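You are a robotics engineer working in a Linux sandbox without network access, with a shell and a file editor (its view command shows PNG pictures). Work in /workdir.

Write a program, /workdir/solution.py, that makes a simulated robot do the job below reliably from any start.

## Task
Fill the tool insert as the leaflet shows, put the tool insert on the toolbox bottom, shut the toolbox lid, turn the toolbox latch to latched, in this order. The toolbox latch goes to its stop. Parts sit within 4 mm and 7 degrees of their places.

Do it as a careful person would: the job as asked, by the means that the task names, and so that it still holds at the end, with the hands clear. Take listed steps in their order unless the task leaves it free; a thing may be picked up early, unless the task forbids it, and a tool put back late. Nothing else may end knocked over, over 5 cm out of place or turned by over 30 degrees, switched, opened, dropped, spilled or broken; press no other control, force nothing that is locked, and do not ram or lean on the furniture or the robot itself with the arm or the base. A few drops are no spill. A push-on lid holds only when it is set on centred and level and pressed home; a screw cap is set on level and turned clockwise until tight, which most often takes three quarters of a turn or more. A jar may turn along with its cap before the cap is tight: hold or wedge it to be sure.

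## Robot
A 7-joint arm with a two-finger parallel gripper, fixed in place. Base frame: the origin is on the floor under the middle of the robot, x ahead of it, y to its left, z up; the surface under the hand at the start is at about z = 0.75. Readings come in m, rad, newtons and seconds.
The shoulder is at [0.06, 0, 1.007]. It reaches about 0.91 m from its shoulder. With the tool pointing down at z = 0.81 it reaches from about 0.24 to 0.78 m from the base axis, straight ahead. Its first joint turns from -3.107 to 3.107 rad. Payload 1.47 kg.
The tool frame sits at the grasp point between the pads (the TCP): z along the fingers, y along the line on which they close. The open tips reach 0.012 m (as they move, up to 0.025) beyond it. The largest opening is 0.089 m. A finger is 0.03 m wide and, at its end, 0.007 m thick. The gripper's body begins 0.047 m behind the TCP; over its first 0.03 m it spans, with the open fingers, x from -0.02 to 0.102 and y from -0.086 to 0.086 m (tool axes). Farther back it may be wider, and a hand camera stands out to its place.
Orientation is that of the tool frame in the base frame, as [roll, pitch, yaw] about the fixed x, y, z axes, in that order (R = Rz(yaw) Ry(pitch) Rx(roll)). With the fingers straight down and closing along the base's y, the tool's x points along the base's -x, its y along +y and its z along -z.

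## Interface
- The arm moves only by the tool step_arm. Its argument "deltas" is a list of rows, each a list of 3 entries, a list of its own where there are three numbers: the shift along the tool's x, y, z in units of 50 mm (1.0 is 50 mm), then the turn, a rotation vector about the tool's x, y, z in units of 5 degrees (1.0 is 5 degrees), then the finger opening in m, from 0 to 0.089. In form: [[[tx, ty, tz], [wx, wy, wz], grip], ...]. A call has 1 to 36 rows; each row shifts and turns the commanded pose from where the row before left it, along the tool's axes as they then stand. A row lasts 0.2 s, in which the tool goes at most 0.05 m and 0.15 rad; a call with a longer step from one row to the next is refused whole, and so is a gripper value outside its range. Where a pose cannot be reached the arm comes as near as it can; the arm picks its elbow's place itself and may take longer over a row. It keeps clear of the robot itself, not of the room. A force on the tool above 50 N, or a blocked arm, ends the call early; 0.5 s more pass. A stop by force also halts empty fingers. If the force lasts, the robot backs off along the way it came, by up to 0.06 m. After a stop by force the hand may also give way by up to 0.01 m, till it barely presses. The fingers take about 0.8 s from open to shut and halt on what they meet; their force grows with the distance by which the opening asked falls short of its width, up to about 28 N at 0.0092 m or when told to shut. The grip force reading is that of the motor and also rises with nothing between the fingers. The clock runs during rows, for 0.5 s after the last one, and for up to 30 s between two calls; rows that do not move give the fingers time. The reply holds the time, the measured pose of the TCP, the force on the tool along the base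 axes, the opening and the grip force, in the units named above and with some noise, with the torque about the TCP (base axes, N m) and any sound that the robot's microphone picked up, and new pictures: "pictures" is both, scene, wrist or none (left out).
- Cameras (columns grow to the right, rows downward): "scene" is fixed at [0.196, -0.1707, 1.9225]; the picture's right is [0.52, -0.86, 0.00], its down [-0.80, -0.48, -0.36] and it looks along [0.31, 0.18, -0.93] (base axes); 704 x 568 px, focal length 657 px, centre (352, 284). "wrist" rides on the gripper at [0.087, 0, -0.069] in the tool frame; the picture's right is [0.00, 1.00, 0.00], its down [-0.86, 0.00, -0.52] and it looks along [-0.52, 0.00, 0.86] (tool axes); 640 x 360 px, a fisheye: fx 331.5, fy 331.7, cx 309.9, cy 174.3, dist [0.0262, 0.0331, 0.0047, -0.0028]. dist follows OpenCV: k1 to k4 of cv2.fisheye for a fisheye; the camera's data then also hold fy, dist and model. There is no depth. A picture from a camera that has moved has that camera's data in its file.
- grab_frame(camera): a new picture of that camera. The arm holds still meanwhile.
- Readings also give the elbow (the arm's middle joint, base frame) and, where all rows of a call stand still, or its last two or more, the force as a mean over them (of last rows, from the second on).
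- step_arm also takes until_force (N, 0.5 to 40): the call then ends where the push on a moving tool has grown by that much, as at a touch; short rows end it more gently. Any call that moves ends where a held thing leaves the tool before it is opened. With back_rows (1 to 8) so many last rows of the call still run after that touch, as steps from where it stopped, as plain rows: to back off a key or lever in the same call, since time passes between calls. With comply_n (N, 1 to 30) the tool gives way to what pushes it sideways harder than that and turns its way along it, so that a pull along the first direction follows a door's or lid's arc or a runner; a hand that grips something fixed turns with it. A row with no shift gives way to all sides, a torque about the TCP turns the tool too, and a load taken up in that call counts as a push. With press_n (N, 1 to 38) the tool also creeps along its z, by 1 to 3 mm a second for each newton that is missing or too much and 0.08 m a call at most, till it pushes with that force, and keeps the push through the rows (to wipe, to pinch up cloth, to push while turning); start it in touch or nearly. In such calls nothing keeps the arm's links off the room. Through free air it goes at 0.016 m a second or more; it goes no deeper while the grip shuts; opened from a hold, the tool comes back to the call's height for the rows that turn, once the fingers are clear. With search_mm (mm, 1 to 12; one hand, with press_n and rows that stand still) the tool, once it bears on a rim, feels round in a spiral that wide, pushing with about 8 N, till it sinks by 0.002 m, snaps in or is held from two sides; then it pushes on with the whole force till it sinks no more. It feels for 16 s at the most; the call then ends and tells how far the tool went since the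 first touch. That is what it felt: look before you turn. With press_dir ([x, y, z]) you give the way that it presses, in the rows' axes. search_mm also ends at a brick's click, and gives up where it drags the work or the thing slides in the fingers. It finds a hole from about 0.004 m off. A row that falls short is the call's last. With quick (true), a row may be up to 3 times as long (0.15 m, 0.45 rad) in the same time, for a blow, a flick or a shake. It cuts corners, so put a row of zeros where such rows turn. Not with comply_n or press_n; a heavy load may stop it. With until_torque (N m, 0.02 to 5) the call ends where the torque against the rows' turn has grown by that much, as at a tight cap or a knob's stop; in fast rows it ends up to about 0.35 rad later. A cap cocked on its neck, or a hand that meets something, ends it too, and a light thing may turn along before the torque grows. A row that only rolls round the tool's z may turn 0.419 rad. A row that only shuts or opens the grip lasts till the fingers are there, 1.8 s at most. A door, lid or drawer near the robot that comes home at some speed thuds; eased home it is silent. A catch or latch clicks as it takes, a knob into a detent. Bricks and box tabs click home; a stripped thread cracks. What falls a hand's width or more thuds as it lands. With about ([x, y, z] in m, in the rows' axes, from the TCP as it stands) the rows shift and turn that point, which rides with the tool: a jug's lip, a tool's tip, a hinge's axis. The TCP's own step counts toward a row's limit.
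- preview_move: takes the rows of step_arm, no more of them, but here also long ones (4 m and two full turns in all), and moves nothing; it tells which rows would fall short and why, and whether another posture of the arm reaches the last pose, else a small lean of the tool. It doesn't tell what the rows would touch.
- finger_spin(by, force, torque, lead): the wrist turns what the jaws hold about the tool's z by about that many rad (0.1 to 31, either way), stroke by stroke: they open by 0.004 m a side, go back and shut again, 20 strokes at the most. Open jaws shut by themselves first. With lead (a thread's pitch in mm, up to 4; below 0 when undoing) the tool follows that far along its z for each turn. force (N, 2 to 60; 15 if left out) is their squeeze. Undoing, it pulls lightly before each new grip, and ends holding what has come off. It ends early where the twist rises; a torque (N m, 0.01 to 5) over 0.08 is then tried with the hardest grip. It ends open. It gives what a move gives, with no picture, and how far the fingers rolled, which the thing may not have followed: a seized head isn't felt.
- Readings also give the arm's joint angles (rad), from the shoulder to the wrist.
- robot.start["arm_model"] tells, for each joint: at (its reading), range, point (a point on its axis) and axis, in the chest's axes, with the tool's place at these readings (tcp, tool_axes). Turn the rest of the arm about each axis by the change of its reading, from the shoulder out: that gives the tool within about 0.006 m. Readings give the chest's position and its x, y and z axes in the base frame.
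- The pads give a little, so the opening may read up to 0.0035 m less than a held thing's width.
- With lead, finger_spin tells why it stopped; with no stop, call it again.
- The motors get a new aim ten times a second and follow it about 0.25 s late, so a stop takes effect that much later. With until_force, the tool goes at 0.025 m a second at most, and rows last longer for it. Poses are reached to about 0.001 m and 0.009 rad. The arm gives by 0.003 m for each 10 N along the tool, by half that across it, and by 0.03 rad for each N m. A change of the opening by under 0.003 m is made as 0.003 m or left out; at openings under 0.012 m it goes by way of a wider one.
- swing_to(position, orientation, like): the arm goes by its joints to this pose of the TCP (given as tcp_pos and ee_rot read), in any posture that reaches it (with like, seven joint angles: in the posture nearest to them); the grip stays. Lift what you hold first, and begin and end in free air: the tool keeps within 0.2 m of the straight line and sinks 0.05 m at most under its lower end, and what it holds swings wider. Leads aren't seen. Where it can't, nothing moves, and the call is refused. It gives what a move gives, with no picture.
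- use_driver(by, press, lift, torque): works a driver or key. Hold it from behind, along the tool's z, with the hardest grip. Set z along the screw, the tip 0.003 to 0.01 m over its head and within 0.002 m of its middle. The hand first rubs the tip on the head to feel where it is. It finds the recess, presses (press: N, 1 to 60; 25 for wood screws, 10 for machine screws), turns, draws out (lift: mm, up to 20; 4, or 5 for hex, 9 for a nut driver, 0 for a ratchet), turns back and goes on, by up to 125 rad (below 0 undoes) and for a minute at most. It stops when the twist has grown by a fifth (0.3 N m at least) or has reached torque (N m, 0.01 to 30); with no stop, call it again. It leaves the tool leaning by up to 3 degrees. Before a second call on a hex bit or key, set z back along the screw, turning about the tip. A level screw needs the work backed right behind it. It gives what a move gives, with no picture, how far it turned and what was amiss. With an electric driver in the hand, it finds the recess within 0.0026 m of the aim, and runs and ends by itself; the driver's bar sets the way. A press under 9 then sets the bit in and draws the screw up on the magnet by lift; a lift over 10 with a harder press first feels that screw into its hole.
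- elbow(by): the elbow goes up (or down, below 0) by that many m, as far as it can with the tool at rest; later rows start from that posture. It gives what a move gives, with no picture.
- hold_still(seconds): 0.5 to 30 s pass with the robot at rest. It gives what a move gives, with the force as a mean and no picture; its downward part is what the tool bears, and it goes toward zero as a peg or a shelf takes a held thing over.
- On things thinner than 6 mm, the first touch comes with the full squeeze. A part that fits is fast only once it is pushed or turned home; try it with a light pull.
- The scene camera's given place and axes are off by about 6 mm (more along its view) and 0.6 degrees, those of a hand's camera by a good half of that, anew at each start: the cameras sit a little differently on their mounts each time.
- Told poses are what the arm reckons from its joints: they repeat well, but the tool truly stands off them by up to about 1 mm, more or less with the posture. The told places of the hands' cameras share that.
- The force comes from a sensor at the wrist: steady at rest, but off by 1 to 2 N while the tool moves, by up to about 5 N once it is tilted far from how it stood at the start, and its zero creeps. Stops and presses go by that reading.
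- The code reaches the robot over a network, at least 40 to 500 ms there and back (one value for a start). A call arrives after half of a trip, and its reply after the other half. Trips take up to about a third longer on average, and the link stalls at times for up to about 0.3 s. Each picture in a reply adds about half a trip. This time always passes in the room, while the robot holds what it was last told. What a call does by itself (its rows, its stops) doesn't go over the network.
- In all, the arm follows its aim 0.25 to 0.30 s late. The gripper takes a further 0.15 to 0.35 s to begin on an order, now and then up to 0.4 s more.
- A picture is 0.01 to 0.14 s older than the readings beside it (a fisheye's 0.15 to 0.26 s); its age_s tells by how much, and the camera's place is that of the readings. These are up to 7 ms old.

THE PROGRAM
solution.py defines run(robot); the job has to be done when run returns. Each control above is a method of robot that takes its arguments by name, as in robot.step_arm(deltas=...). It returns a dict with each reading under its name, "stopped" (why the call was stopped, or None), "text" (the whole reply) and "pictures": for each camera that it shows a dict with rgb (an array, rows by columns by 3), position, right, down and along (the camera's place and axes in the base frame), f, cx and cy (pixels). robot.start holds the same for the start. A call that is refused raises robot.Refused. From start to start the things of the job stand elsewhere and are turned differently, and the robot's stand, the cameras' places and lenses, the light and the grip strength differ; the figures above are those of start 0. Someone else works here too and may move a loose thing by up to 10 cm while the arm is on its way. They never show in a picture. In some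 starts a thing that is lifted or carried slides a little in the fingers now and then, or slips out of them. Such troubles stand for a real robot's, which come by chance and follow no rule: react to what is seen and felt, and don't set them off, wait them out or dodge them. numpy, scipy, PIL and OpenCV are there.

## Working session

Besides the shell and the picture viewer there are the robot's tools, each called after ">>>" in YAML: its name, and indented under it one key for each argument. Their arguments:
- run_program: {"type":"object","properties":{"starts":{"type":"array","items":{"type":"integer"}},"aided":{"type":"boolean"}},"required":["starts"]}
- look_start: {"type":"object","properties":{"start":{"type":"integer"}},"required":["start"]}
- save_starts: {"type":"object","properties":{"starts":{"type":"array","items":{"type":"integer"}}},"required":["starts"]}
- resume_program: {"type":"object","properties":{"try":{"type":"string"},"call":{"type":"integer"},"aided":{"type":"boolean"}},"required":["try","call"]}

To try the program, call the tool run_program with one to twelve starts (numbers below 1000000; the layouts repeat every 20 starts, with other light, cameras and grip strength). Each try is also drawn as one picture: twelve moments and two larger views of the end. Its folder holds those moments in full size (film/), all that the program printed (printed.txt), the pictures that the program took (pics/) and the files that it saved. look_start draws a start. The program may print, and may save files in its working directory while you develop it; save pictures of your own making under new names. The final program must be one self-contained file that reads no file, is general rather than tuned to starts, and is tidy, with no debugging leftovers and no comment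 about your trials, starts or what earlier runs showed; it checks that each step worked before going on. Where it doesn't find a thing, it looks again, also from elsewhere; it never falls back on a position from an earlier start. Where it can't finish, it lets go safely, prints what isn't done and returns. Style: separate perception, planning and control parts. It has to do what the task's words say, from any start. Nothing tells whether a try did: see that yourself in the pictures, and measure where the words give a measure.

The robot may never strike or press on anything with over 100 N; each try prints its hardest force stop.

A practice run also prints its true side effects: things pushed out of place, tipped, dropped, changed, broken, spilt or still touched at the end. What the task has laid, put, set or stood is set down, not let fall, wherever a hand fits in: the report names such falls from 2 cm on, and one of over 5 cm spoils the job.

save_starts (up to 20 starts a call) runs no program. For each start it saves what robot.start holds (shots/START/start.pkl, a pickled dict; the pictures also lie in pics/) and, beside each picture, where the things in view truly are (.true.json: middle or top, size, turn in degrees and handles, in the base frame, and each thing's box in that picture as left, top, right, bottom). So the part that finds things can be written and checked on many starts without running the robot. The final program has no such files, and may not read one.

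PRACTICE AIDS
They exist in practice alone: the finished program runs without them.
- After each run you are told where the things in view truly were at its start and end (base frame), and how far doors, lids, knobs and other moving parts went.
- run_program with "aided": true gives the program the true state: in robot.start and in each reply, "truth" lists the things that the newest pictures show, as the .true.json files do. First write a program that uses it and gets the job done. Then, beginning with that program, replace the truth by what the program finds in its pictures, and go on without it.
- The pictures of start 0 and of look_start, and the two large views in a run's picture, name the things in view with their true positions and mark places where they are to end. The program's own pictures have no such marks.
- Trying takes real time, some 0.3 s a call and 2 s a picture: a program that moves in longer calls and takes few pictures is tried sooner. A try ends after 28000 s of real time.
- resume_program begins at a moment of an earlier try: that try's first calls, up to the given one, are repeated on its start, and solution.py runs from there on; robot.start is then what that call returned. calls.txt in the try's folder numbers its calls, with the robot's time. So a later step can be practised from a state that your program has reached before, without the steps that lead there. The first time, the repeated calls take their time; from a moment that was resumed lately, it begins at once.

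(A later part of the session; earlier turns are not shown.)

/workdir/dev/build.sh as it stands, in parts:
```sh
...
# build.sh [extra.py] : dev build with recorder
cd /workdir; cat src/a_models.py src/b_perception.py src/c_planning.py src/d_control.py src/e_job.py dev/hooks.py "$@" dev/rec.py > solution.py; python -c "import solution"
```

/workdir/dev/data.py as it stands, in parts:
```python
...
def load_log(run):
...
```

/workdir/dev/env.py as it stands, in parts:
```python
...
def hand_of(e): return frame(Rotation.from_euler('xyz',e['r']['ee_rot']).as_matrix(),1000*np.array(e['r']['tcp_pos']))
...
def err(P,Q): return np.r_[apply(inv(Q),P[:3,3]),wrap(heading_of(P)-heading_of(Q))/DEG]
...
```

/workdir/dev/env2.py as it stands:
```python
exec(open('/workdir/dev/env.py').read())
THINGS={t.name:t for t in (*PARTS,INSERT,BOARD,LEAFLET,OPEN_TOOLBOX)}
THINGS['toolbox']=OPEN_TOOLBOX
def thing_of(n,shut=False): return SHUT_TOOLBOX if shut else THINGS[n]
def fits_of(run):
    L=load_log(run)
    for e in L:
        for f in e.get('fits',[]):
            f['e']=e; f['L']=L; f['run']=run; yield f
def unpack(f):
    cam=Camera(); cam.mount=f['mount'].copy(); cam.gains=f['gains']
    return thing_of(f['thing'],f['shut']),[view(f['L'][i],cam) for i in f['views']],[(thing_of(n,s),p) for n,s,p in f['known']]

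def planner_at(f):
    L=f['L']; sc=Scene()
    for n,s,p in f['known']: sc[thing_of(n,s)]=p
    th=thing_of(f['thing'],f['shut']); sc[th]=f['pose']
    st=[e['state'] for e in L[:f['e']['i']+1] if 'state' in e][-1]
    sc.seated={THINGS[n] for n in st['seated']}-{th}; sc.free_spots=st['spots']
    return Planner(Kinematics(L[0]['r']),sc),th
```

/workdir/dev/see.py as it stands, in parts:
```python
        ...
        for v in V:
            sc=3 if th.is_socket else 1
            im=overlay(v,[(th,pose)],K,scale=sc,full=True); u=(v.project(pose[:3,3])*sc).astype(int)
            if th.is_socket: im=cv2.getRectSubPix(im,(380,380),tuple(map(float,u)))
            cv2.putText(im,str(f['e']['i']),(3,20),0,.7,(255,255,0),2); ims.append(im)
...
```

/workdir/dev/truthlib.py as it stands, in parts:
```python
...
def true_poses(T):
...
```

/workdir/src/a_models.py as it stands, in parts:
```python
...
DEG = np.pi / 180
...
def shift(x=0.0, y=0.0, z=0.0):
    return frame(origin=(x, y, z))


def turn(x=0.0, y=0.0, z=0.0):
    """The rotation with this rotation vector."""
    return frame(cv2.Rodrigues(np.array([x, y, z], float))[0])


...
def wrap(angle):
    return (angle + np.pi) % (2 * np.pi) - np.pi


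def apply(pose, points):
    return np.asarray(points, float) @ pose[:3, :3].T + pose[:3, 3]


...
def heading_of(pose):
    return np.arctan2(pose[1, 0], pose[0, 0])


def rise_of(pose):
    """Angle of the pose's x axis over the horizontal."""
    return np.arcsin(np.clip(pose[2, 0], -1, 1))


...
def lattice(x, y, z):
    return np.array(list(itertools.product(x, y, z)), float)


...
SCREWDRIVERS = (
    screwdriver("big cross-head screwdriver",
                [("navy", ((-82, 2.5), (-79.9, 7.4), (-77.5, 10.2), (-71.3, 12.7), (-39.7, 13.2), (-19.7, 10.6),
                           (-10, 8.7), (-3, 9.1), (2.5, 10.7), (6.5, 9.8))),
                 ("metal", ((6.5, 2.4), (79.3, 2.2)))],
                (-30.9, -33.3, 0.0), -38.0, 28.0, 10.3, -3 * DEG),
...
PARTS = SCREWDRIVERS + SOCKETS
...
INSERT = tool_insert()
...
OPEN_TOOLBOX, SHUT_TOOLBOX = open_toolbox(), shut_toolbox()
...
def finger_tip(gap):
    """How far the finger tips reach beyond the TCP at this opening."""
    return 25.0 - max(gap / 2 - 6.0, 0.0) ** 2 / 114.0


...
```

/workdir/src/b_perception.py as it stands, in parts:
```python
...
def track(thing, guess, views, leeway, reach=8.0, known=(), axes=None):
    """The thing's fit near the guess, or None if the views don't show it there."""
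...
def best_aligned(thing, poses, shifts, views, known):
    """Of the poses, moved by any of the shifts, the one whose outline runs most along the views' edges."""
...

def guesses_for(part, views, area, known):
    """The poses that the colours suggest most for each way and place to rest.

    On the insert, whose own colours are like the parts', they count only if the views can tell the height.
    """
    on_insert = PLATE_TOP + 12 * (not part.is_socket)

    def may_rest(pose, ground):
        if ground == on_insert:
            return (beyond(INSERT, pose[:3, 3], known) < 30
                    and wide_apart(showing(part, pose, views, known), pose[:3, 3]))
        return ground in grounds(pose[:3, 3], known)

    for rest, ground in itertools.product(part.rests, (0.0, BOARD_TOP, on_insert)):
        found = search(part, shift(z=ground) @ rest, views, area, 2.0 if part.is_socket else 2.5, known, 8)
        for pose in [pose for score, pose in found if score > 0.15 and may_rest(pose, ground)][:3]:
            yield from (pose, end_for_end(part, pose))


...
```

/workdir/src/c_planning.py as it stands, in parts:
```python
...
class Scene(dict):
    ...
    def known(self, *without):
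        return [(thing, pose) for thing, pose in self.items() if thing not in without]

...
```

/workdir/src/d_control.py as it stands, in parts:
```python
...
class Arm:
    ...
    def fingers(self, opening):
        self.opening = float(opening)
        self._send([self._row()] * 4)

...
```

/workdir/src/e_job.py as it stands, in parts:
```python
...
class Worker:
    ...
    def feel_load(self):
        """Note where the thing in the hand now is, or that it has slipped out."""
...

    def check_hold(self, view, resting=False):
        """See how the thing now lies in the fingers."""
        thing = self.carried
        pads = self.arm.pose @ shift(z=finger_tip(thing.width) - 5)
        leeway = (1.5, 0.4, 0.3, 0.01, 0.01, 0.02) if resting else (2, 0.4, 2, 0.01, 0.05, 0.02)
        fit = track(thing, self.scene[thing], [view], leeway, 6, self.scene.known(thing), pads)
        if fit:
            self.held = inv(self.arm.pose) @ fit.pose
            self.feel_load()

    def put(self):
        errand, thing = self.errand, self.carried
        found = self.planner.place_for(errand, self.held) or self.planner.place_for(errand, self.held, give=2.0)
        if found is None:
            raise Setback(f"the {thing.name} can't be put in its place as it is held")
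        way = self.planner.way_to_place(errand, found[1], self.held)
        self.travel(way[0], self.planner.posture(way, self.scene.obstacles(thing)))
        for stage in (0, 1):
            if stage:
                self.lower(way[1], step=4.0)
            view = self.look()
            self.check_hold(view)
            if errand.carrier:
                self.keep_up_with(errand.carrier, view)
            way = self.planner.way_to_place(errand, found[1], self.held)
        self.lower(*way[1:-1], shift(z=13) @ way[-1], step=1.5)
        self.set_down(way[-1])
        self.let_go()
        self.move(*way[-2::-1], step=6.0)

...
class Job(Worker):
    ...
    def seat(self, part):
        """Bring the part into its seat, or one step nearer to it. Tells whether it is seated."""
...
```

View /workdir/v/a.png

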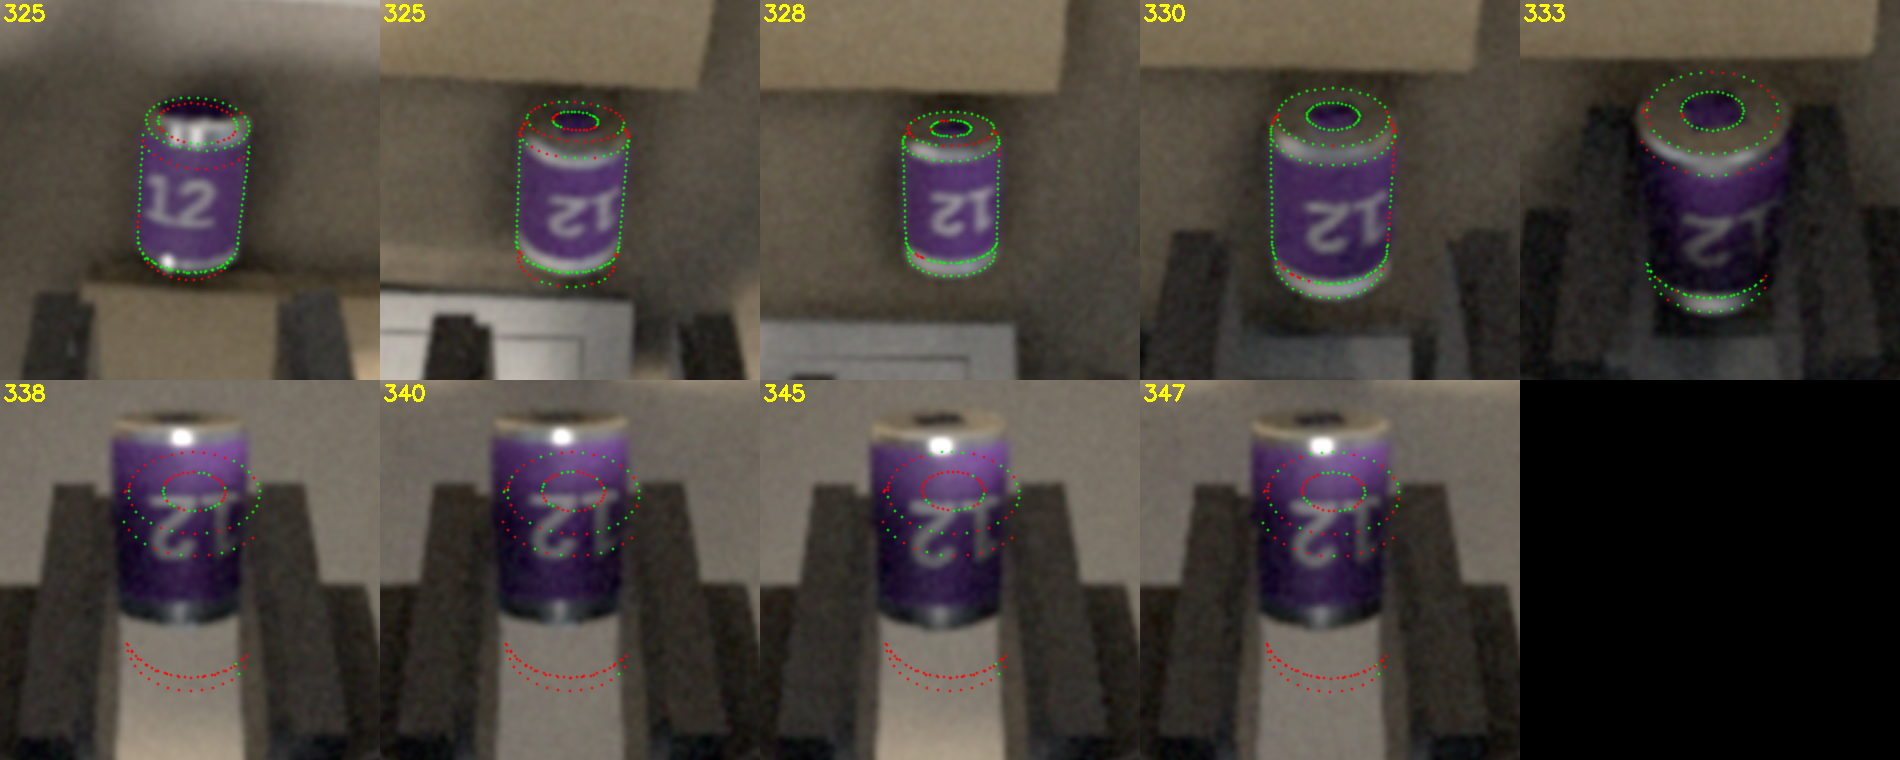

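```bash
cd /workdir; cat > dev/slides.py <<'EOF'
exec(open('/workdir/dev/env2.py').read())
import collections
E=collections.defaultdict(list)
for run in sys.argv[1:]:
    run=os.path.basename(run.rstrip('/')); prev=None
    for f in fits_of(run):
        if f['who']!='check_hold': continue
        th=thing_of(f['thing']); H=hand_of(f['e']); t=[t for t in f['e']['r'].get('truth',[]) if t['name']==NAMES.get(th,th.name)]
        if not t: continue
        c=apply(inv(H),1000*np.array(t[0]['centre'])); resting=f['leeway'][0]<1.6 and f['e']['tag'].startswith('take')
        est=apply(inv(H),(f['pose'] if f['ok'] else f['guess'])@np.array([0,0,0,1.])[:4].T if 0 else (f['pose'] if f['ok'] else f['guess'])[:3,3])
        if th is INSERT: est=apply(inv(H)@(f['pose'] if f['ok'] else f['guess']),(0,0,28.5))
        if resting: c0,t0,e0=c,t[0]['tilt'],est-c
        elif prev is not None and (norm(c-prev[0])>2.2 or not f['ok']):
            print(run[4:],f['e']['i'],th.name[:10],'from',prev[0].round(0),'by',(c-prev[0]).round(1),'down',(-H[2,:3]).round(1),'tilt',prev[1],t[0]['tilt'],'ok' if f['ok'] else 'FAIL',np.round(f['support'],2),'gap %.1f'%(1000*f['e']['r']['finger_gap'])) if (norm(c-prev[0])>2.2 or prev[2]) else 0
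        if f['ok'] and norm(c-c0)<2.2: E[th.name[:10],resting].append(est-c)
        prev=c,t[0]['tilt'],f['ok']
for k in sorted(E): print(k,len(E[k]),np.mean(E[k],0).round(1),np.std(E[k],0).round(1))
EOF
python dev/slides.py runs/016_*
```

```text
start42 57 big cross- from [-39.  -1.  29.] by [0.2 0.8 2.6] down [ 0.2 -0.   1. ] tilt 3 7 ok [0.9] gap 27.6
start42 338 purple soc from [ 6.  0. 18.] by [-0.2  0.1 10.4] down [ 0. -0.  1.] tilt 90 63 FAIL [0.34] gap 16.4
start44 69 slim flat  from [36. -2. 31.] by [-0.9  0.7  2. ] down [-0.2  0.   1. ] tilt 8 20 ok [0.9] gap 10.9
start44 145 green sock from [-4.  0. 25.] by [ 0.7 -0.2  3.2] down [ 0.2 -0.   1. ] tilt 0 0 ok [0.83] gap 14.3
start44 259 purple soc from [ 7. -0. 22.] by [ 0.8 -0.2  7.7] down [0. 0. 1.] tilt 2 1 FAIL [0.35] gap 16.5
start46 43 big cross- from [-38.  -0.  28.] by [ 0.2 -0.3  3.4] down [ 0.2 -0.   1. ] tilt 3 5 ok [0.94] gap 27.6
('big cross-', False) 18 [-0.7  0.2 -1.2] [0.5 1.  0.3]
('big cross-', True) 11 [-0.6  0.2 -0.7] [0.6 0.6 0.2]
('green sock', False) 14 [-0.9 -0.2  0.2] [0.5 0.8 0.5]
('green sock', True) 8 [-1.4  0.   0.4] [0.7 0.6 0.5]
('mains test', False) 17 [ 0.  -0.  -1.3] [0.6 0.7 0.4]
('mains test', True) 10 [-0.6  0.4 -0.4] [0.8 0.8 0.4]
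('pink socke', False) 20 [ 0.1  0.7 -0.7] [1.6 0.9 1.8]
('pink socke', True) 12 [-0.5  0.4  0. ] [1.  0.7 0.4]
('purple soc', False) 28 [-1.1  0.1 -0.2] [1.8 0.7 1.7]
('purple soc', True) 16 [-0.4  0.1 -0.1] [1.3 0.5 0.5]
('red socket', False) 15 [-0.8  0.1 -0.1] [0.7 0.8 0.6]
('red socket', True) 9 [-0.7 -0.3  0.3] [0.8 0.9 0.3]
('slim cross', False) 16 [ 0.2 -0.  -1. ] [0.5 0.8 0.4]
('slim cross', True) 8 [ 0.1  0.5 -0.3] [0.7 0.4 0.4]
('slim flat ', False) 16 [-1.4  0.1 -0.1] [0.8 0.8 0.9]
('slim flat ', True) 8 [-1.9  0.4  0.7] [1.2 0.5 0.2]
('tool inser', False) 16 [-0.5  0.3 -0.4] [1.  0.9 0.5]
('tool inser', True) 8 [-0.4 -0.1 -0.2] [0.5 0.5 0.3]
('white sock', False) 16 [ 0.4  0.  -1. ] [1.  1.  0.7]
('white sock', True) 8 [-0.4  0.4 -0.4] [0.7 0.8 0.4]
('yellow soc', False) 17 [-0.9 -0.1 -0.1] [0.6 0.9 0.6]
('yellow soc', True) 9 [-0.6 -0.2  0. ] [0.8 0.8 0.5]
```

```bash
cd /workdir; python - <<'EOF'
p='src/e_job.py'; s=open(p).read()
old=s[s.index("    def check_hold("):s.index("    def put(self)")]
new='''    def check_hold(self, view, resting=False):
        """See how the thing now lies in the fingers. Tells whether it could be seen."""
        thing = self.carried
        pads = self.arm.pose @ shift(z=finger_tip(thing.width) - 5)
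        fit = track_in_hand(thing, self.scene[thing], view, pads, self.scene.known(thing), resting)
        if fit:
            self.held = inv(self.arm.pose) @ fit.pose
            self.feel_load()
        return fit is not None

'''
s=s.replace(old,new); open(p,'w').write(s)
p='src/b_perception.py'; s=open(p).read()
s=s.replace('''def guesses_for(''','''def track_in_hand(thing, pose, view, pads, known, resting):
    """The fit of a held thing, or None. Once lifted, it may have slid down and turned between the pads."""
    pads = pads @ turn(y=np.arctan2(-pads[2, 0], -pads[2, 2]))
    leeway = (1.0, 0.4, 0.3, 0.01, 0.01, 0.02) if resting else (0.3, 0.4, 2, 0.01, 0.03, 0.02)
    fits = [track(thing, pose, [view], leeway, 6, known, pads)]
    if not resting and (fits[0] is None or fits[0].support[0] < 0.72):
        turned = [pads @ turn(y=angle * DEG) @ inv(pads) @ pose for angle in np.arange(-35, 36, 2.5)]
        slid = best_aligned(thing, turned, np.outer(np.arange(-3, 16, 0.5), pads[:3, 2]), [view], known)
        fits.append(track(thing, slid, [view], (0.5, 0.4, 2, 0.01, 0.03, 0.02), 4, known, pads))
    return max(filter(None, fits), key=lambda fit: fit.support[0], default=None)


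def guesses_for(''')
open(p,'w').write(s)
EOF
cat > dev/h1.py <<'EOF'
exec(open('/workdir/dev/env2.py').read())
import collections
E=collections.defaultdict(list)
for run in sys.argv[1:]:
    run=os.path.basename(run.rstrip('/')); held=None
    for f in fits_of(run):
        if f['who']!='check_hold': continue
        th,V,K=unpack(f); H=hand_of(f['e']); t=[t for t in f['e']['r'].get('truth',[]) if t['name']==NAMES.get(th,th.name)]
        resting=f['e']['tag'].startswith('take')
        if resting: held=inv(H)@f['guess']
        g=track_in_hand(th,H@held,V[0],f['axes'],K,resting)
        if g: held=inv(H)@g.pose
        if not t: continue
        c=apply(inv(H),1000*np.array(t[0]['centre'])); est=apply(held,(0,0,28.5*(th is INSERT)))
        rise=abs(rise_of(H@held)/DEG); tilt=90-rise if th.is_socket else rise
        if not g or norm(est-c)>3 or abs(tilt-t[0]['tilt'])>3.5 or not f['ok']: print(run[4:],f['e']['i'],th.name[:10],g and np.round(g.support,2),'err',(est-c).round(1),'tilt %.0f'%tilt,t[0]['tilt'],'true',c.round(0))
        if g: E[th.name[:10],resting].append(np.r_[est-c,tilt-t[0]['tilt']])
for k in sorted(E): print(k,len(E[k]),np.mean(E[k],0).round(1),np.std(E[k],0).round(1))
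EOF
python dev/h1.py runs/016_* | grep -v True
```

```text
start42 141 slim flat  [0.74] err [-3.3 -0.5  1.2] tilt 0 15 true [-33.   2.  30.]
start42 144 slim flat  [0.83] err [-3.  -1.   0.4] tilt 1 15 true [-34.   2.  30.]
start42 146 slim flat  [0.74] err [-3.1 -0.6  0.7] tilt 0 16 true [-34.   1.  30.]
start42 338 purple soc [0.62] err [-1.1  0.1 -0.6] tilt 54 63 true [ 6.  0. 28.]
start42 340 purple soc [0.65] err [-1.5  0.3 -0.2] tilt 55 63 true [ 6.  0. 28.]
start42 345 purple soc [0.6] err [-2.1  0.3 -0. ] tilt 54 67 true [ 7.  0. 28.]
start42 347 purple soc [0.6] err [-1.6 -0.5 -0.3] tilt 54 67 true [ 6.  1. 28.]
start42 352 purple soc [0.59] err [-1.9  0.5  0.3] tilt 53 67 true [ 7. -0. 27.]
start42 354 purple soc [0.65] err [-2.1  0.3 -0.5] tilt 53 67 true [ 7. -0. 28.]
start42 359 purple soc [0.66] err [-2.8 -0.  -0.2] tilt 53 67 true [ 7.  0. 28.]
start42 361 purple soc [0.59] err [-2.8  0.1 -0.4] tilt 52 67 true [ 7. -0. 28.]
start42 366 purple soc [0.62] err [-2.2 -0.4  0.4] tilt 53 67 true [ 7.  0. 27.]
start42 368 purple soc [0.63] err [-2.7 -0.1  0.5] tilt 53 67 true [ 7. -0. 27.]
start42 373 purple soc [0.63] err [-1.9  0.3  0.5] tilt 53 67 true [ 7. -0. 27.]
start42 375 purple soc [0.59] err [-1.9  0.1  0.8] tilt 53 67 true [ 7. -0. 27.]
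start43 56 slim flat  [0.7] err [-2.9 -0.   1.1] tilt 0 19 true [-35.   1.  30.]
start43 72 slim flat  [0.86] err [-2.8  0.   0.7] tilt 2 23 true [-35.   0.  31.]
start43 74 slim flat  [0.81] err [-3.2 -0.4  1. ] tilt 1 24 true [-34.   1.  30.]
start43 92 slim flat  [0.67] err [-0.8 -0.2  0.5] tilt 0 17 true [-34.   1.  30.]
start43 95 slim flat  [0.84] err [-0.6  0.4 -0.7] tilt 1 19 true [-35.   1.  30.]
start43 97 slim flat  [0.7] err [-0.5  0.3 -1.1] tilt 1 19 true [-35.   1.  31.]
start43 114 slim cross [0.69] err [ 1.  -0.5  0.6] tilt 3 14 true [-36.   1.  23.]
start43 117 slim cross [0.93] err [ 0.5 -0.6 -1.1] tilt 3 15 true [-35.   1.  23.]
start43 119 slim cross [0.84] err [ 1.1  0.3 -1. ] tilt 1 15 true [-36.  -0.  23.]
start44 64 slim flat  [0.84] err [-0.8  0.8  0.4] tilt 0 8 true [36. -2. 31.]
start44 69 slim flat  [0.87] err [ 0.1 -0.4 -1.6] tilt 1 20 true [35. -1. 33.]
start44 71 slim flat  [0.89] err [-0.2 -0.8 -0.4] tilt 0 20 true [36. -1. 33.]
start44 97 slim cross [0.92] err [-0.1 -0.1 -1.1] tilt 0 5 true [-37.  -0.  24.]
start44 116 mains test [0.96] err [-0.6  0.5 -0.7] tilt 2 10 true [-26.   0.  21.]
start44 121 mains test [0.88] err [-0.7 -0.2 -1.4] tilt 1 12 true [-25.  -0.  21.]
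start44 123 mains test [0.93] err [-0.4 -0.8 -0.5] tilt 0 12 true [-26.   0.  21.]
start44 259 purple soc [0.89] err [-1.   1.  -0.1] tilt 2 1 true [ 7. -1. 30.]
start44 261 purple soc [0.79] err [-0.6  0.7 -0.9] tilt 1 1 true [ 7. -0. 30.]
start44 290 purple soc [0.52] err [-3.5 -0.2 -0.5] tilt 90 90 true [ 9.  1. 24.]
start44 293 purple soc [0.64] err [-4.5 -0.  -0.8] tilt 72 90 true [ 9.  0. 25.]
start44 295 purple soc [0.62] err [-3.6 -0.  -1.1] tilt 74 93 true [ 9.  0. 25.]
start46 64 slim flat  [0.69] err [-3.3  0.8  1. ] tilt 0 18 true [-34.  -1.  30.]
start46 69 slim flat  [0.78] err [-3.3  0.5  3.6] tilt 1 19 true [-33.  -1.  31.]
start46 71 slim flat  [0.81] err [-3.   0.2  2.8] tilt 2 19 true [-34.  -1.  30.]
start46 101 slim cross [0.86] err [-0.9  0.8 -0.3] tilt 3 60 true [-36.  -0.  26.]
start46 104 slim cross [0.93] err [-0.4 -0.3 -0.4] tilt 0 70 true [-36.  -0.  26.]
start46 106 slim cross [0.87] err [-0.1  0.3 -0.7] tilt 0 70 true [-37.  -1.  26.]
start46 128 mains test [0.84] err [-0.2  0.6 -1.6] tilt 0 29 true [-26.  -1.  29.]
start46 130 mains test [0.83] err [ 0.3 -0.4 -2.1] tilt 0 29 true [-27.   0.  30.]
start48 58 slim flat  None err [-0.9 -2.1  0.8] tilt 0 8 true [-35.   2.  31.]
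start48 61 slim flat  [0.69] err [ 8.1 -2.7 24.1] tilt 24 11 true [-34.   2.  31.]
start48 63 slim flat  [0.76] err [ 9.3 -3.1 23.8] tilt 25 11 true [-35.   1.  32.]
start48 131 green sock [0.81] err [-1.8 -1.2  2.3] tilt 2 1 true [-3.  1. 25.]
start48 223 red socket [0.78] err [ 1.   1.2 -3.6] tilt 2 0 true [ 5. -0. 28.]
start48 225 red socket [0.78] err [ 0.2  2.  -3.1] tilt 1 0 true [ 5. -1. 28.]
start57 64 slim flat  [0.92] err [0.1 0.5 0.6] tilt 0 15 true [36. -1. 31.]
start57 67 slim flat  [0.82] err [ 0.7 -0.4 -1.3] tilt 1 15 true [36. -2. 32.]
start57 69 slim flat  [0.86] err [ 0.7 -0.3 -1. ] tilt 2 16 true [35. -2. 32.]
start57 148 mains test [0.8] err [-1.9  0.2  0.5] tilt 1 13 true [-26.  -1.  29.]
start57 169 mains test [0.91] err [-2.  -0.2 -0.4] tilt 2 25 true [-26.  -1.  30.]
start57 171 mains test [0.9] err [-1.  -0.7 -0.2] tilt 2 25 true [-27.  -0.  30.]
start57 189 mains test [0.75] err [-0.1 -0.9  0.4] tilt 2 13 true [-26.   2.  30.]
start57 194 mains test [0.94] err [-0.1 -0.4 -0.9] tilt 1 15 true [-27.   1.  30.]
start57 196 mains test [0.93] err [-0.1 -1.  -1.2] tilt 0 15 true [-27.   1.  30.]
start58 115 slim flat  [0.74] err [-1.5  0.9  0.6] tilt 0 16 true [-35.  -1.  31.]
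start58 118 slim flat  [0.85] err [-2.3  1.2  0.2] tilt 2 16 true [-35.  -2.  31.]
start58 120 slim flat  [0.76] err [-2.9  1.2  0.3] tilt 0 17 true [-34.  -2.  32.]
start58 142 slim cross [0.86] err [ 1.  -1.  -1.8] tilt 0 6 true [-38.   0.  23.]
start58 144 slim cross [0.97] err [ 0.6 -0.5 -1.8] tilt 0 6 true [-37.  -0.  22.]
start59 82 slim flat  [0.79] err [-1.7  1.1  0.3] tilt 0 7 true [37. -2. 31.]
start59 85 slim flat  [0.77] err [-1.7  1.6  0.7] tilt 0 11 true [37. -3. 32.]
start59 87 slim flat  [0.79] err [-1.4  1.   1.7] tilt 0 11 true [36. -2. 32.]
start59 259 pink socke [0.57] err [-1.5  1.   1.1] tilt 86 90 true [ 8. -0. 17.]
start59 288 pink socke [0.73] err [1.2 1.6 0.3] tilt 5 0 true [-6. -1. 27.]
('big cross-', False) 22 [-0.7  0.2 -1.2 -0.4] [0.6 0.9 0.5 0.8]
('green sock', False) 16 [-1.  -0.2  0.4  0.4] [0.6 0.8 1.2 0.7]
('mains test', False) 18 [-0.3 -0.1 -1.1 -8.5] [ 0.6  0.7  0.7 10.6]
('pink socke', False) 20 [-0.1  0.7 -0.   0.5] [0.9 0.9 1.1 1.9]
('purple soc', False) 42 [-1.2  0.1 -0.5 -4.5] [1.1 0.6 0.8 6.8]
('red socket', False) 16 [-0.6  0.2 -0.5  0.5] [0.9 0.9 1.3 0.9]
('slim cross', False) 16 [  0.3  -0.   -1.  -12.1] [ 0.7  0.8  0.6 22.2]
('slim flat ', False) 18 [ -0.5  -0.2   3.  -13.2] [ 3.5  1.2  7.5 10.1]
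('tool inser', False) 16 [-0.4  0.3 -0.5  0.2] [0.7 0.9 0.6 0.4]
('white sock', False) 16 [-0.3  0.  -0.3 -0. ] [0.6 0.9 0.9 1.9]
('yellow soc', False) 17 [-0.6 -0.1 -0.5 -0. ] [0.6 0.9 0.8 1. ]
```

```bash
cd /workdir; sed -i 's/sc=3 if th.is_socket else 1$/sc=3 if th.is_socket else 2/; s/if th.is_socket: im=cv2.getRectSubPix(im,(380,380),tuple(map(float,u)))/im=cv2.getRectSubPix(im,(380,380),tuple(map(float,u))) if th.is_socket else im[:,430:810] if f["who"][:3]!="loc" and th is not INSERT else cv2.resize(im,None,fx=.5,fy=.5)/' dev/see.py; python dev/see.py 016_start48 52 63 keep,check "slim flat"; grep -v '^   #' runs/016_start48/p.txt | grep "slim flat" | head -12 | cut -c1-110
```

```text
53 keep_up True est [-23.7   0.1  98.6] rise -0 true [-22.2   2.2  98.7] tilt 0 yaw 173.0 gap 20.8
55 keep_up True est [-30.9   0.3  54.5] rise -0 true [-29.8   1.8  54.8] tilt 0 yaw 173.0 gap 20.8
58 check_h False est [-35.9  -0.   31.5] rise -0 true [-35.    2.1  30.7] tilt 8 yaw 174.0 gap 11.6
61 check_h True est [-36.7   0.7  31.1] rise 0 true [-34.3   1.6  31.4] tilt 11 yaw 72.0 gap 11.2
63 check_h True est [-37.2   0.7  28.8] rise 2 true [-35.1   1.4  32.3] tilt 11 yaw 72.0 gap 11.2
  detect slim flat  [100  98  92  99] c0.82 s0.9 [ 522.2 -357.   755.4] 173/0 1.5s
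== seat slim flat screwdriver @46 
== find slim flat screwdriver @46 
  fit locate slim flat  ok [96 91] c1.00 s0.3 [ 0.2 -0.1 -0.2  0.  -0.1 -0.1]
== take slim flat screwdriver  @50 
  fit keep_up slim flat  ok [85] c1.00 s0.0 [ 0.3 -0.1  0.  -0.   0.  -0. ]
  fit keep_up slim flat  ok [76] c1.00 s0.0 [-0.5  0.5  0.  -0.   0.  -0.2]
  fit check_h slim flat  FAIL [48] c1.00 s0.0 [-0.6  0.9 -0.1 -0.1 -0.1 -1.5]
== put  @59 slim flat screwdriver
  fit check_h slim flat  ok [64] c1.00 s0.0 [-0.9  0.7 -0.4 -0.1 -0.4 -0.2]
  fit check_h slim flat  ok [53] c1.00 s0.0 [-0.5  0.  -2.3 -0.  -2.4  0.1]
  fit check_s slim flat  ok [88] c0.95 s0.0 [-1.1 -0.3 -0.4 -0.   0.4  0.8]
```

View /workdir/v/a.png

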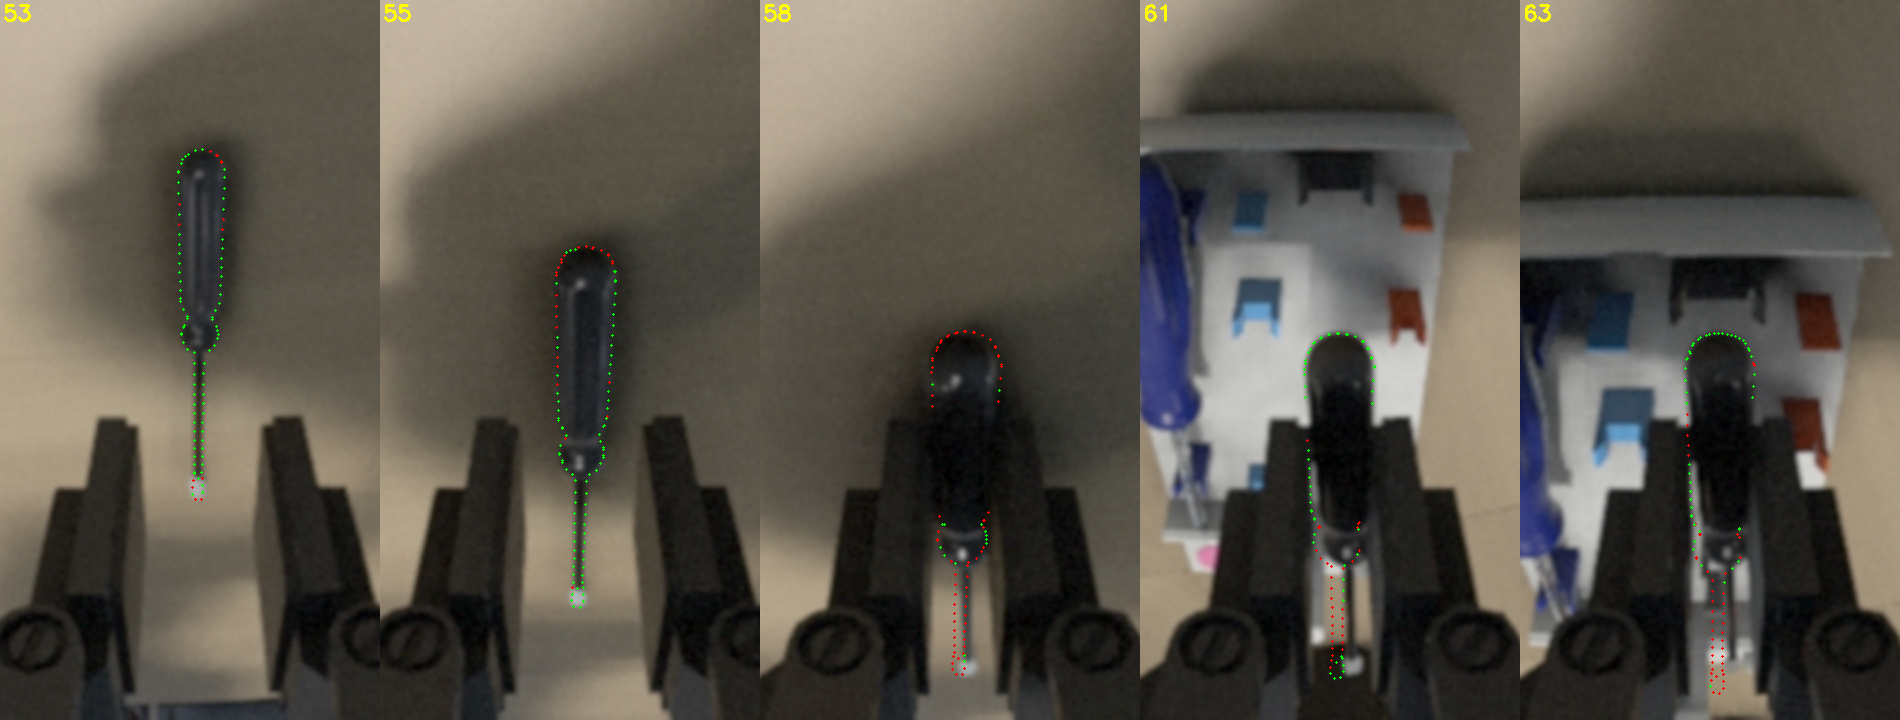

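```bash
cd /workdir; python - <<'EOF'
p='src/b_perception.py'; s=open(p).read()
old=s[s.index("def track_in_hand("):s.index("def guesses_for(")]
new='''def track_in_hand(thing, pose, view, pads, known, resting):
    """The fit of a held thing, or None. It may sit askew between the pads, and once lifted slide down and tip."""
    pads = pads @ turn(y=np.arctan2(-pads[2, 0], -pads[2, 2]))
    leeway = (0.7, 0.4, 0.3, 0.01, 0.01, 0.02) if resting else (0.3, 0.4, 2, 0.01, 0.02, 0.02)

    def fit_among(turns, slides):
        poses = [pads @ turn(*angles * DEG) @ inv(pads) @ pose for angles in turns]
        guess = best_aligned(thing, poses, np.outer(slides, pads[:3, 2]), [view], known)
        return track(thing, guess, [view], leeway, 4, known, pads)

    fits = [track(thing, pose, [view], leeway, 6, known, pads)]
    if thing in SCREWDRIVERS:
        fits.append(fit_among(lattice([0], [0], np.arange(-3, 3.1, 0.5)), [0]))
    if not resting and not any(fit and fit.support[0] > 0.65 for fit in fits):
        tip, slide = (10, 6) if thing in SCREWDRIVERS else (30, 15)
        fits.append(fit_among(lattice([0], np.linspace(-tip, tip, 21), [0]), np.arange(-2, slide, 0.5)))
    return max(filter(None, fits), key=lambda fit: fit.support[0], default=None)


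'''
s=s.replace(old,new); open(p,'w').write(s)
s=open('dev/h1.py').read()
s=s.replace("abs(tilt-t[0]['tilt'])>3.5 or not f['ok']","(th.is_socket and abs(tilt-t[0]['tilt'])>4 and run[-2:]!='42') or g.support[0]<0.62").replace("np.r_[est-c,tilt-t[0]['tilt']]","np.r_[est-c,100*g.support[0]]")
open('dev/h1.py','w').write(s)
EOF
python dev/h1.py runs/016_* | grep -v True
cat > dev/seats.py <<'EOF'
exec(open('/workdir/dev/env2.py').read())
for run in sys.argv[1:]:
    run=os.path.basename(run.rstrip('/')); L=load_log(run); o=[]
    for step in ('stow_insert','shut_lid'):
        k=[e['i'] for e in L if e.get('state',{}).get('step')==step]
        if not k: continue
        T=L[k[0]]['truth']; P=true_poses(T); I=P[INSERT].copy(); I[2,3]=1000*T['tool insert']['foot_top_z'][0]+3.5
        D=np.array([apply(inv(I),P[p][:3,3])-p.seat[:3,3] for p in PARTS])
        A=[T[NAMES[p]]['tilt'] if p.is_socket else abs(wrap(heading_of(P[p])-heading_of(I@p.seat)))/DEG for p in PARTS]
        o.append(' '.join('%.1f'%norm(d) for d in D)+' ang %d'%max(A))
        if step=='shut_lid': o.append(str(err(I,P[OPEN_TOOLBOX])[:3].round(1)))
    print(run[4:],' | '.join(o))
EOF
python dev/seats.py runs/016_*
```

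```text
start44 290 purple soc [0.53] err [-3.4 -0.1 -0.5] tilt 90 90 true [ 9.  1. 24.]
start44 293 purple soc [0.63] err [-4.7  0.  -0.6] tilt 72 90 true [ 9.  0. 25.]
start44 295 purple soc [0.59] err [-3.7  0.  -1. ] tilt 74 93 true [ 9.  0. 25.]
start46 64 slim flat  [0.62] err [-1.9  0.8  0.7] tilt 0 18 true [-34.  -1.  30.]
start48 58 slim flat  [0.51] err [-1.  -1.3  0.7] tilt 0 8 true [-35.   2.  31.]
start48 131 green sock [0.73] err [-1.9 -1.3  2.2] tilt 1 1 true [-3.  1. 25.]
start48 223 red socket [0.79] err [ 1.   1.2 -3.5] tilt 2 0 true [ 5. -0. 28.]
start48 225 red socket [0.75] err [ 0.1  2.  -3.1] tilt 1 0 true [ 5. -1. 28.]
start48 244 pink socke [0.61] err [-0.1  0.9  0.6] tilt 0 0 true [ 0. -0. 20.]
start57 331 white sock None err [0.1 1.5 0.6] tilt 0 0 true [-1. -1. 21.]
start57 333 white sock [0.62] err [ 0.1 -0.6 -0.2] tilt 2 3 true [-1.  0. 22.]
start58 120 slim flat  [0.73] err [-2.7  1.2  0.4] tilt 0 17 true [-34.  -2.  32.]
start59 256 pink socke [0.57] err [-1.5  0.1 -0.1] tilt 90 90 true [ 7.  0. 17.]
start59 259 pink socke [0.58] err [-1.5  1.1  1.1] tilt 87 90 true [ 8. -0. 17.]
('big cross-', False) 22 [-0.8  0.2 -1.2 85.4] [0.6 0.9 0.5 6.4]
('green sock', False) 16 [-0.9 -0.3  0.3 81.3] [0.6 0.8 1.1 5.3]
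('mains test', False) 18 [-0.3 -0.1 -1.1 91.9] [0.6 0.7 0.7 3.3]
('pink socke', False) 20 [-0.3  0.7 -0.1 73. ] [0.7 0.9 1.1 7.2]
('purple soc', False) 42 [-1.  -0.1 -0.3 79. ] [1.  0.7 1.  7.5]
('red socket', False) 16 [-0.6  0.2 -0.6 85.6] [0.8 0.9 1.3 6.3]
('slim cross', False) 16 [ 0.3 -0.  -0.9 90.6] [0.7 0.8 0.6 3.5]
('slim flat ', False) 18 [-1.2  0.3 -0.1 81.8] [1.1 0.8 1.1 6.3]
('tool inser', False) 16 [-0.4  0.3 -0.5 79.1] [0.7 0.9 0.6 4.6]
('white sock', False) 15 [-0.3  0.1 -0.4 74.5] [0.6 0.9 0.9 8.1]
('yellow soc', False) 17 [-0.6 -0.1 -0.5 87.2] [0.6 0.9 0.8 7.4]
start42 1.7 1.7 0.6 1.4 1.4 1.4 1.1 1.1 1.6 1.3 ang 0 | 1.6 1.3 0.6 1.4 0.7 0.4 0.6 0.4 0.4 0.6 ang 0 | [2.  0.3 6.5]
start43 1.9 1.1 1.0 0.5 0.7 0.8 0.8 1.0 0.8 0.8 ang 0 | 2.2 1.0 1.0 0.6 0.6 1.2 1.0 0.8 0.7 1.3 ang 0 | [ 2.9 -0.8  6.5]
start44 2.9 2.3 1.2 2.0 0.9 1.1 1.4 1.0 0.7 0.8 ang 0 | 2.1 1.5 1.4 1.8 0.5 0.4 0.3 0.5 1.1 0.9 ang 0 | [4.2 0.1 6.5]
start46 1.8 0.7 1.0 0.9 1.0 0.9 0.8 1.6 1.4 1.2 ang 0 | 1.8 1.5 0.7 1.7 0.8 1.0 0.4 0.9 0.6 0.8 ang 0 | [ 2.2 -0.   6.5]
start48 2.4 1.5 0.9 1.6 1.1 0.8 0.9 1.2 1.5 0.9 ang 0 | 2.7 0.8 0.6 1.3 0.6 0.8 0.6 0.8 0.4 0.5 ang 0 | [2.6 1.1 6.5]
start57 1.7 1.2 1.2 0.5 0.7 0.7 0.7 0.8 0.8 0.8 ang 0 | 1.8 1.1 1.2 1.0 0.6 0.5 0.5 0.6 0.6 0.7 ang 0 | [ 3.2 -0.1  6.5]
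start58 2.1 1.1 0.9 1.1 1.1 1.1 0.8 0.8 0.8 0.8 ang 0 | 2.6 1.3 0.7 0.9 0.9 0.7 0.5 0.6 0.7 0.4 ang 0 | [ 5.1 -0.5  6.5]
start59 2.3 1.2 1.3 0.5 1.1 0.7 0.7 0.9 1.0 1.1 ang 1 | 2.0 0.7 1.3 1.3 1.4 1.3 1.0 1.3 1.2 0.4 ang 0 | [3.  0.5 6.5]
```

```bash
cd /workdir; cat > dev/seats2.py <<'EOF'
exec(open('/workdir/dev/env2.py').read())
DD=[]
for run in sys.argv[1:]:
    run=os.path.basename(run.rstrip('/')); L=load_log(run)
    for step in ('stow_insert','shut_lid'):
        k=[e['i'] for e in L if e.get('state',{}).get('step')==step]
        if not k: continue
        T=L[k[0]]['truth']; P=true_poses(T); I=P[INSERT].copy(); I[2,3]=1000*T['tool insert']['centre'][2]-28.5
        DD.append([apply(inv(I),P[p][:3,3])-p.seat[:3,3] for p in PARTS[:5]])
DD=np.array(DD)
for i,p in enumerate(PARTS[:5]): print(p.name[:10],p.seat[:3,3],DD[:,i].mean(0),DD[:,i].std(0),DD[:,i,0].min().round(1),DD[:,i,0].max().round(1))
EOF
python dev/seats2.py runs/016_*
```

```text
big cross- [-30.9 -33.3  15. ] [1.17 0.23 1.5 ] [0.71 0.59 0.  ] -0.2 2.4
slim flat  [-42.75  19.    15.  ] [-0.06  0.03 -0.5 ] [1.06 0.59 0.  ] -1.6 2.3
slim cross [-19.4  40.5  15. ] [-0.1  -0.09 -0.5 ] [0.65 0.57 0.  ] -1.2 1.0
mains test [-19.75  -2.8   15.  ] [-0.21  0.16  0.56] [0.9  0.56 0.24] -1.4 1.9
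green sock [ 69.3 -33.   13.2] [ 0.01 -0.1  -0.2 ] [0.53 0.53 0.5 ] -1.2 0.8
```

```bash
cd /workdir; grep -v '^   #' runs/016_start46/p.txt | grep -B7 -A8 "red socket slipped" | cut -c1-110; echo; grep -v '^   #' runs/016_start48/p.txt | grep -B5 -A8 "yellow socket slipped" | cut -c1-110; echo;  grep -v '^   #' runs/016_start46/p.txt | grep -B5 -A4 "get hold" | cut -c1-110; grep -h -B1 "slipped" runs/016_start4[468]/p.txt | cut -c1-330
```

```text
  fit locate white sock ok [90 82] c0.40 s0.2 [ 0.5  0.3 -0.3  0.   0.   0. ]
  hex red so 74/89 0.02
  hex red so 74/89 0.02
== take red socket  @193 
  fit keep_up red socket ok [84] c0.48 s0.0 [-0.4 -0.4  0.   0.   0.   0. ]
  fit keep_up red socket ok [87] c0.70 s0.0 [-0.   0.1 -0.   0.   0.   0. ]
  fit check_h red socket ok [85] c0.73 s0.0 [-0.3  0.1 -0.  -0.1  0.3 -0. ]
!! SETBACK the red socket slipped out of the fingers @204
== back_off  @204 
== seat red socket @206 
== find red socket @206 
  fit locate red socket FAIL [49 78] c0.33 s0.5 [ 1.1 -0.9 -0.9  0.   0.   0. ]
  detect red socket [92 91] c0.57 s0.2 [698.7   6.9 771.5] -80/90 2.6s
  fit locate pink socke ok [82 88] c0.55 s0.5 [-0.1  0.3  1.   0.   0.   0. ]
  fit locate purple soc ok [81] c0.49 s0.0 [-0.1  0.2  0.   0.   0.   0. ]
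  fit locate white sock ok [73 85] c0.37 s0.5 [-1.  -0.9  1.5  0.   0.   0. ]

  hex yellow 0/89 -0.04
== take yellow socket  @142 
  fit keep_up yellow soc ok [73] c0.66 s0.0 [ 0.2 -0.3  0.   0.   0.   0. ]
  fit keep_up yellow soc ok [68] c0.60 s0.0 [-0.  0.  0.  0.  0.  0.]
  fit check_h yellow soc ok [73] c0.58 s0.0 [-0.2 -0.5 -0.1 -0.1  0.3 -0.6]
!! SETBACK the yellow socket slipped out of the fingers @151
== back_off  @151 
== seat yellow socket @153 
== find yellow socket @153 
  fit locate yellow soc FAIL [58 39] c0.49 s0.6 [-0.6  0.6 -1.5  0.   0.   0. ]
  detect yellow soc [80 73] c0.68 s0.3 [669.8  15.6 771.5] -112/89 2.8s
  fit locate red socket ok [80 87] c0.56 s0.4 [-0.1 -0.1 -0.5  0.   0.   0. ]
  fit locate pink socke ok [76 77] c0.35 s0.5 [-0.6 -0.7  0.6  0.   0.   0. ]
  fit locate purple soc ok [83 78] c0.55 s0.7 [0.1 0.2 0.8 0.  0.  0. ]

== find slim cross-head screwdriver @76 
  fit locate slim cross ok [88 80] c0.86 s0.4 [-0.8  1.1 -0.  -0.   0.   0.7]
== take slim cross-head screwdriver  @80 
  fit keep_up slim cross ok [90] c0.95 s0.0 [-0.1  0.   0.  -0.   0.  -0.3]
  fit keep_up slim cross ok [90] c0.89 s0.0 [ 0.1 -0.2 -0.  -0.   0.  -0.1]
!! SETBACK the fingers didn't get hold of the slim cross-head screwdriver @87
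== back_off  @87 
== seat slim cross-head screwdriver @89 
== find slim cross-head screwdriver @89 
  fit locate slim cross FAIL [24 34] c0.03 s0.4 [ 0.8 -3.  -0.  -0.   0.  -4.5]
   #273 swing 0  t 705.6 [431.1, -416.5, 910.4] F [0.4, 0.2, -0.1] g 0.0 16.9 q [-0.84, 0.32, -0.0, 1.79, -0.02, 1.0, -2.48]  ['heard: thud', 'stopped: the held thing left the tool; the commanded pose is now the measured one'] the held thing left the tool; the commanded pose is now the measured one
!! SETBACK the purple socket slipped out of the fingers @273
--
   #338 swing 0  t 862.3 [321.6, -476.4, 855.2] F [2.4, 0.4, 0.5] g 0.0 17.1 q [-1.05, 0.37, -0.02, 1.9, 0.01, 0.88, -1.11]  ['stopped: the held thing left the tool; the commanded pose is now the measured one'] the held thing left the tool; the commanded pose is now the measured one
!! SETBACK the purple socket slipped out of the fingers @338
--
   #204 step_ 13  t 557.4 [700.8, 15.3, 836.0] F [0.4, -0.2, 0.3] g 0.0 22.2 q [0.06, 0.77, 0.03, 1.31, -0.21, 1.13, -1.13]  ['stopped in row 8: the held thing left the tool; the commanded pose is now the measured one'] stopped in row 8: the held thing left the tool; the commanded pose is now the measured one
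!! SETBACK the red socket slipped out of the fingers @204
--
   #151 step_ 13  t 439.4 [661.0, 12.6, 830.0] F [-0.3, -0.1, 0.0] g 0.0 16.6 q [-0.0, 0.49, 0.02, 1.84, 0.05, 0.64, -0.3]  ['stopped in row 7: the held thing left the tool; the commanded pose is now the measured one'] stopped in row 7: the held thing left the tool; the commanded pose is now the measured one
!! SETBACK the yellow socket slipped out of the fingers @151
```

```bash
cd /workdir; grep -v '^   #' runs/016_start44/p.txt | sed -n '/== seat purple/,/== seat white/p' | grep -v 'locate [gyrw]\|locate pink\|keep_up\|back_off\|== find' | cut -c1-100 | sed 's/purple soc\(ket\)\?//' | head -64
```

```text
== seat  @226 
  fit locate  ok [86 92] c0.40 s0.4 [0.1 0.2 0.8 0.  0.  0. ]
  hex purple 177/90 0.33
  hex purple 177/90 0.31
== take   @232 
  fit check_h  ok [91] c0.46 s0.0 [-0.4 -0.6 -0.1  0.   0.1 -0.4]
== put  @241 
  fit check_h  ok [87] c0.58 s0.0 [ 0.9  1.  -0.6  0.1  1.4  0.7]
  fit check_h  ok [81] c0.65 s0.0 [ 0.6  0.1 -0.1 -0.  -0.1  0.1]
!! SETBACK the  didn't go down into its place @248
  fit locate tool inser ok [77 89] c0.59 s0.3 [-4.5  1.2 -0.   0.   0.  -0.8]
== put  @255 
  fit check_h  FAIL [35] c0.38 s0.0 [ 1.4 -0.4 -0.2 -0.2  1.  -0.4]
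  fit check_h  FAIL [38] c0.49 s0.0 [ 1.5 -0.2 -0.8 -0.   0.5 -0.2]
!! SETBACK the  didn't go down into its place @264
  fit locate tool inser ok [77 89] c0.62 s0.3 [-5.2  2.2 -0.  -0.   0.  -1.2]
== put  @271 
!! SETBACK the  slipped out of the fingers @273
== seat  @274 
  fit locate  FAIL [27 27] c0.83 s0.8 [0.6 0.6 0.  0.  0.  0. ]
  detect  [61 89] c0.74 s2.2 [ 432.  -449.8  758.5] -91/0 2.6s
  fit locate  ok [75 89] c0.65 s0.4 [-0.2  0.4  0.5  0.   0.3  0.4]
  hex purple -91/0 0.41
  hex purple 88/0 -0.36
== take   @282 
  fit check_h  ok [58] c0.74 s0.0 [-1.   0.5 -0.  -0.1  0.1  0.4]
== put  @291 
  fit check_h  ok [61] c0.67 s0.0 [-1.7 -0.4  2.   0.1 -2.3 -0.4]
  fit check_h  ok [58] c0.86 s0.0 [-0.3 -0.4  0.5  0.1 -0.7 -0.1]
== seat  @299 
  fit locate  ok [69 58] c0.65 s0.3 [ 2.4 -0.6  3.5 -0.  -2.4  0.1]
  detect  [73 85] c0.66 s0.3 [ 239.5 -509.   758.5] 20/0 2.2s
  hex purple 20/0 0.37
  hex purple -159/0 -0.42
== take   @303 
  fit check_h  ok [77] c0.85 s0.0 [ 0.5  0.1 -0.1 -0.2 -0.3  0.3]
== put  @314 
  fit check_h  ok [85] c0.50 s0.0 [-2.  -0.3  1.2 -0.  -2.5  0.5]
  fit check_h  ok [76] c0.65 s0.0 [-0.6 -0.2  0.4 -0.1 -0.7  0.5]
== seat  @324 
  fit locate  ok [92 83] c0.65 s0.8 [0.8 0.  1.2 0.  0.  0. ]
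  hex purple -57/89 0.36
  hex purple -57/89 0.38
== take   @328 
  fit check_h  ok [75] c0.54 s0.0 [ 0.6  0.4 -0.1  0.   0.5  0.3]
== put  @337 
!! SETBACK the  slipped out of the fingers @338
== seat  @340 
  fit locate  FAIL [33 28] c0.70 s0.4 [0.5 2.  1.6 0.  0.  0. ]
  detect  [90 71] c0.79 s0.5 [ 331.3 -492.8  758.5] -18/0 2.3s
  fit locate  ok [76 87] c0.60 s0.5 [-0.9 -0.1  1.3  0.   2.2  0.6]
  hex purple -17/0 0.40
  hex purple 162/0 -0.44
== take   @348 
  fit check_h  ok [68] c0.21 s0.0 [-0.6 -0.1 -0.  -0.   0.3 -0.3]
== put  @357 
  fit check_h  ok [78] c0.12 s0.0 [ 3.  -0.3 -4.3 -0.  -1.7  0.3]
  fit check_h  ok [74] c0.13 s0.0 [ 1.5 -0.  -0.9 -0.   0.5  0.1]
!! SETBACK the  didn't go down into its place @363
== put  @364 
!! SETBACK the  can't be put in its place as it is held @364
== put  @364 
!! SETBACK the  can't be put in its place as it is held @364
== put_aside  @364 
```

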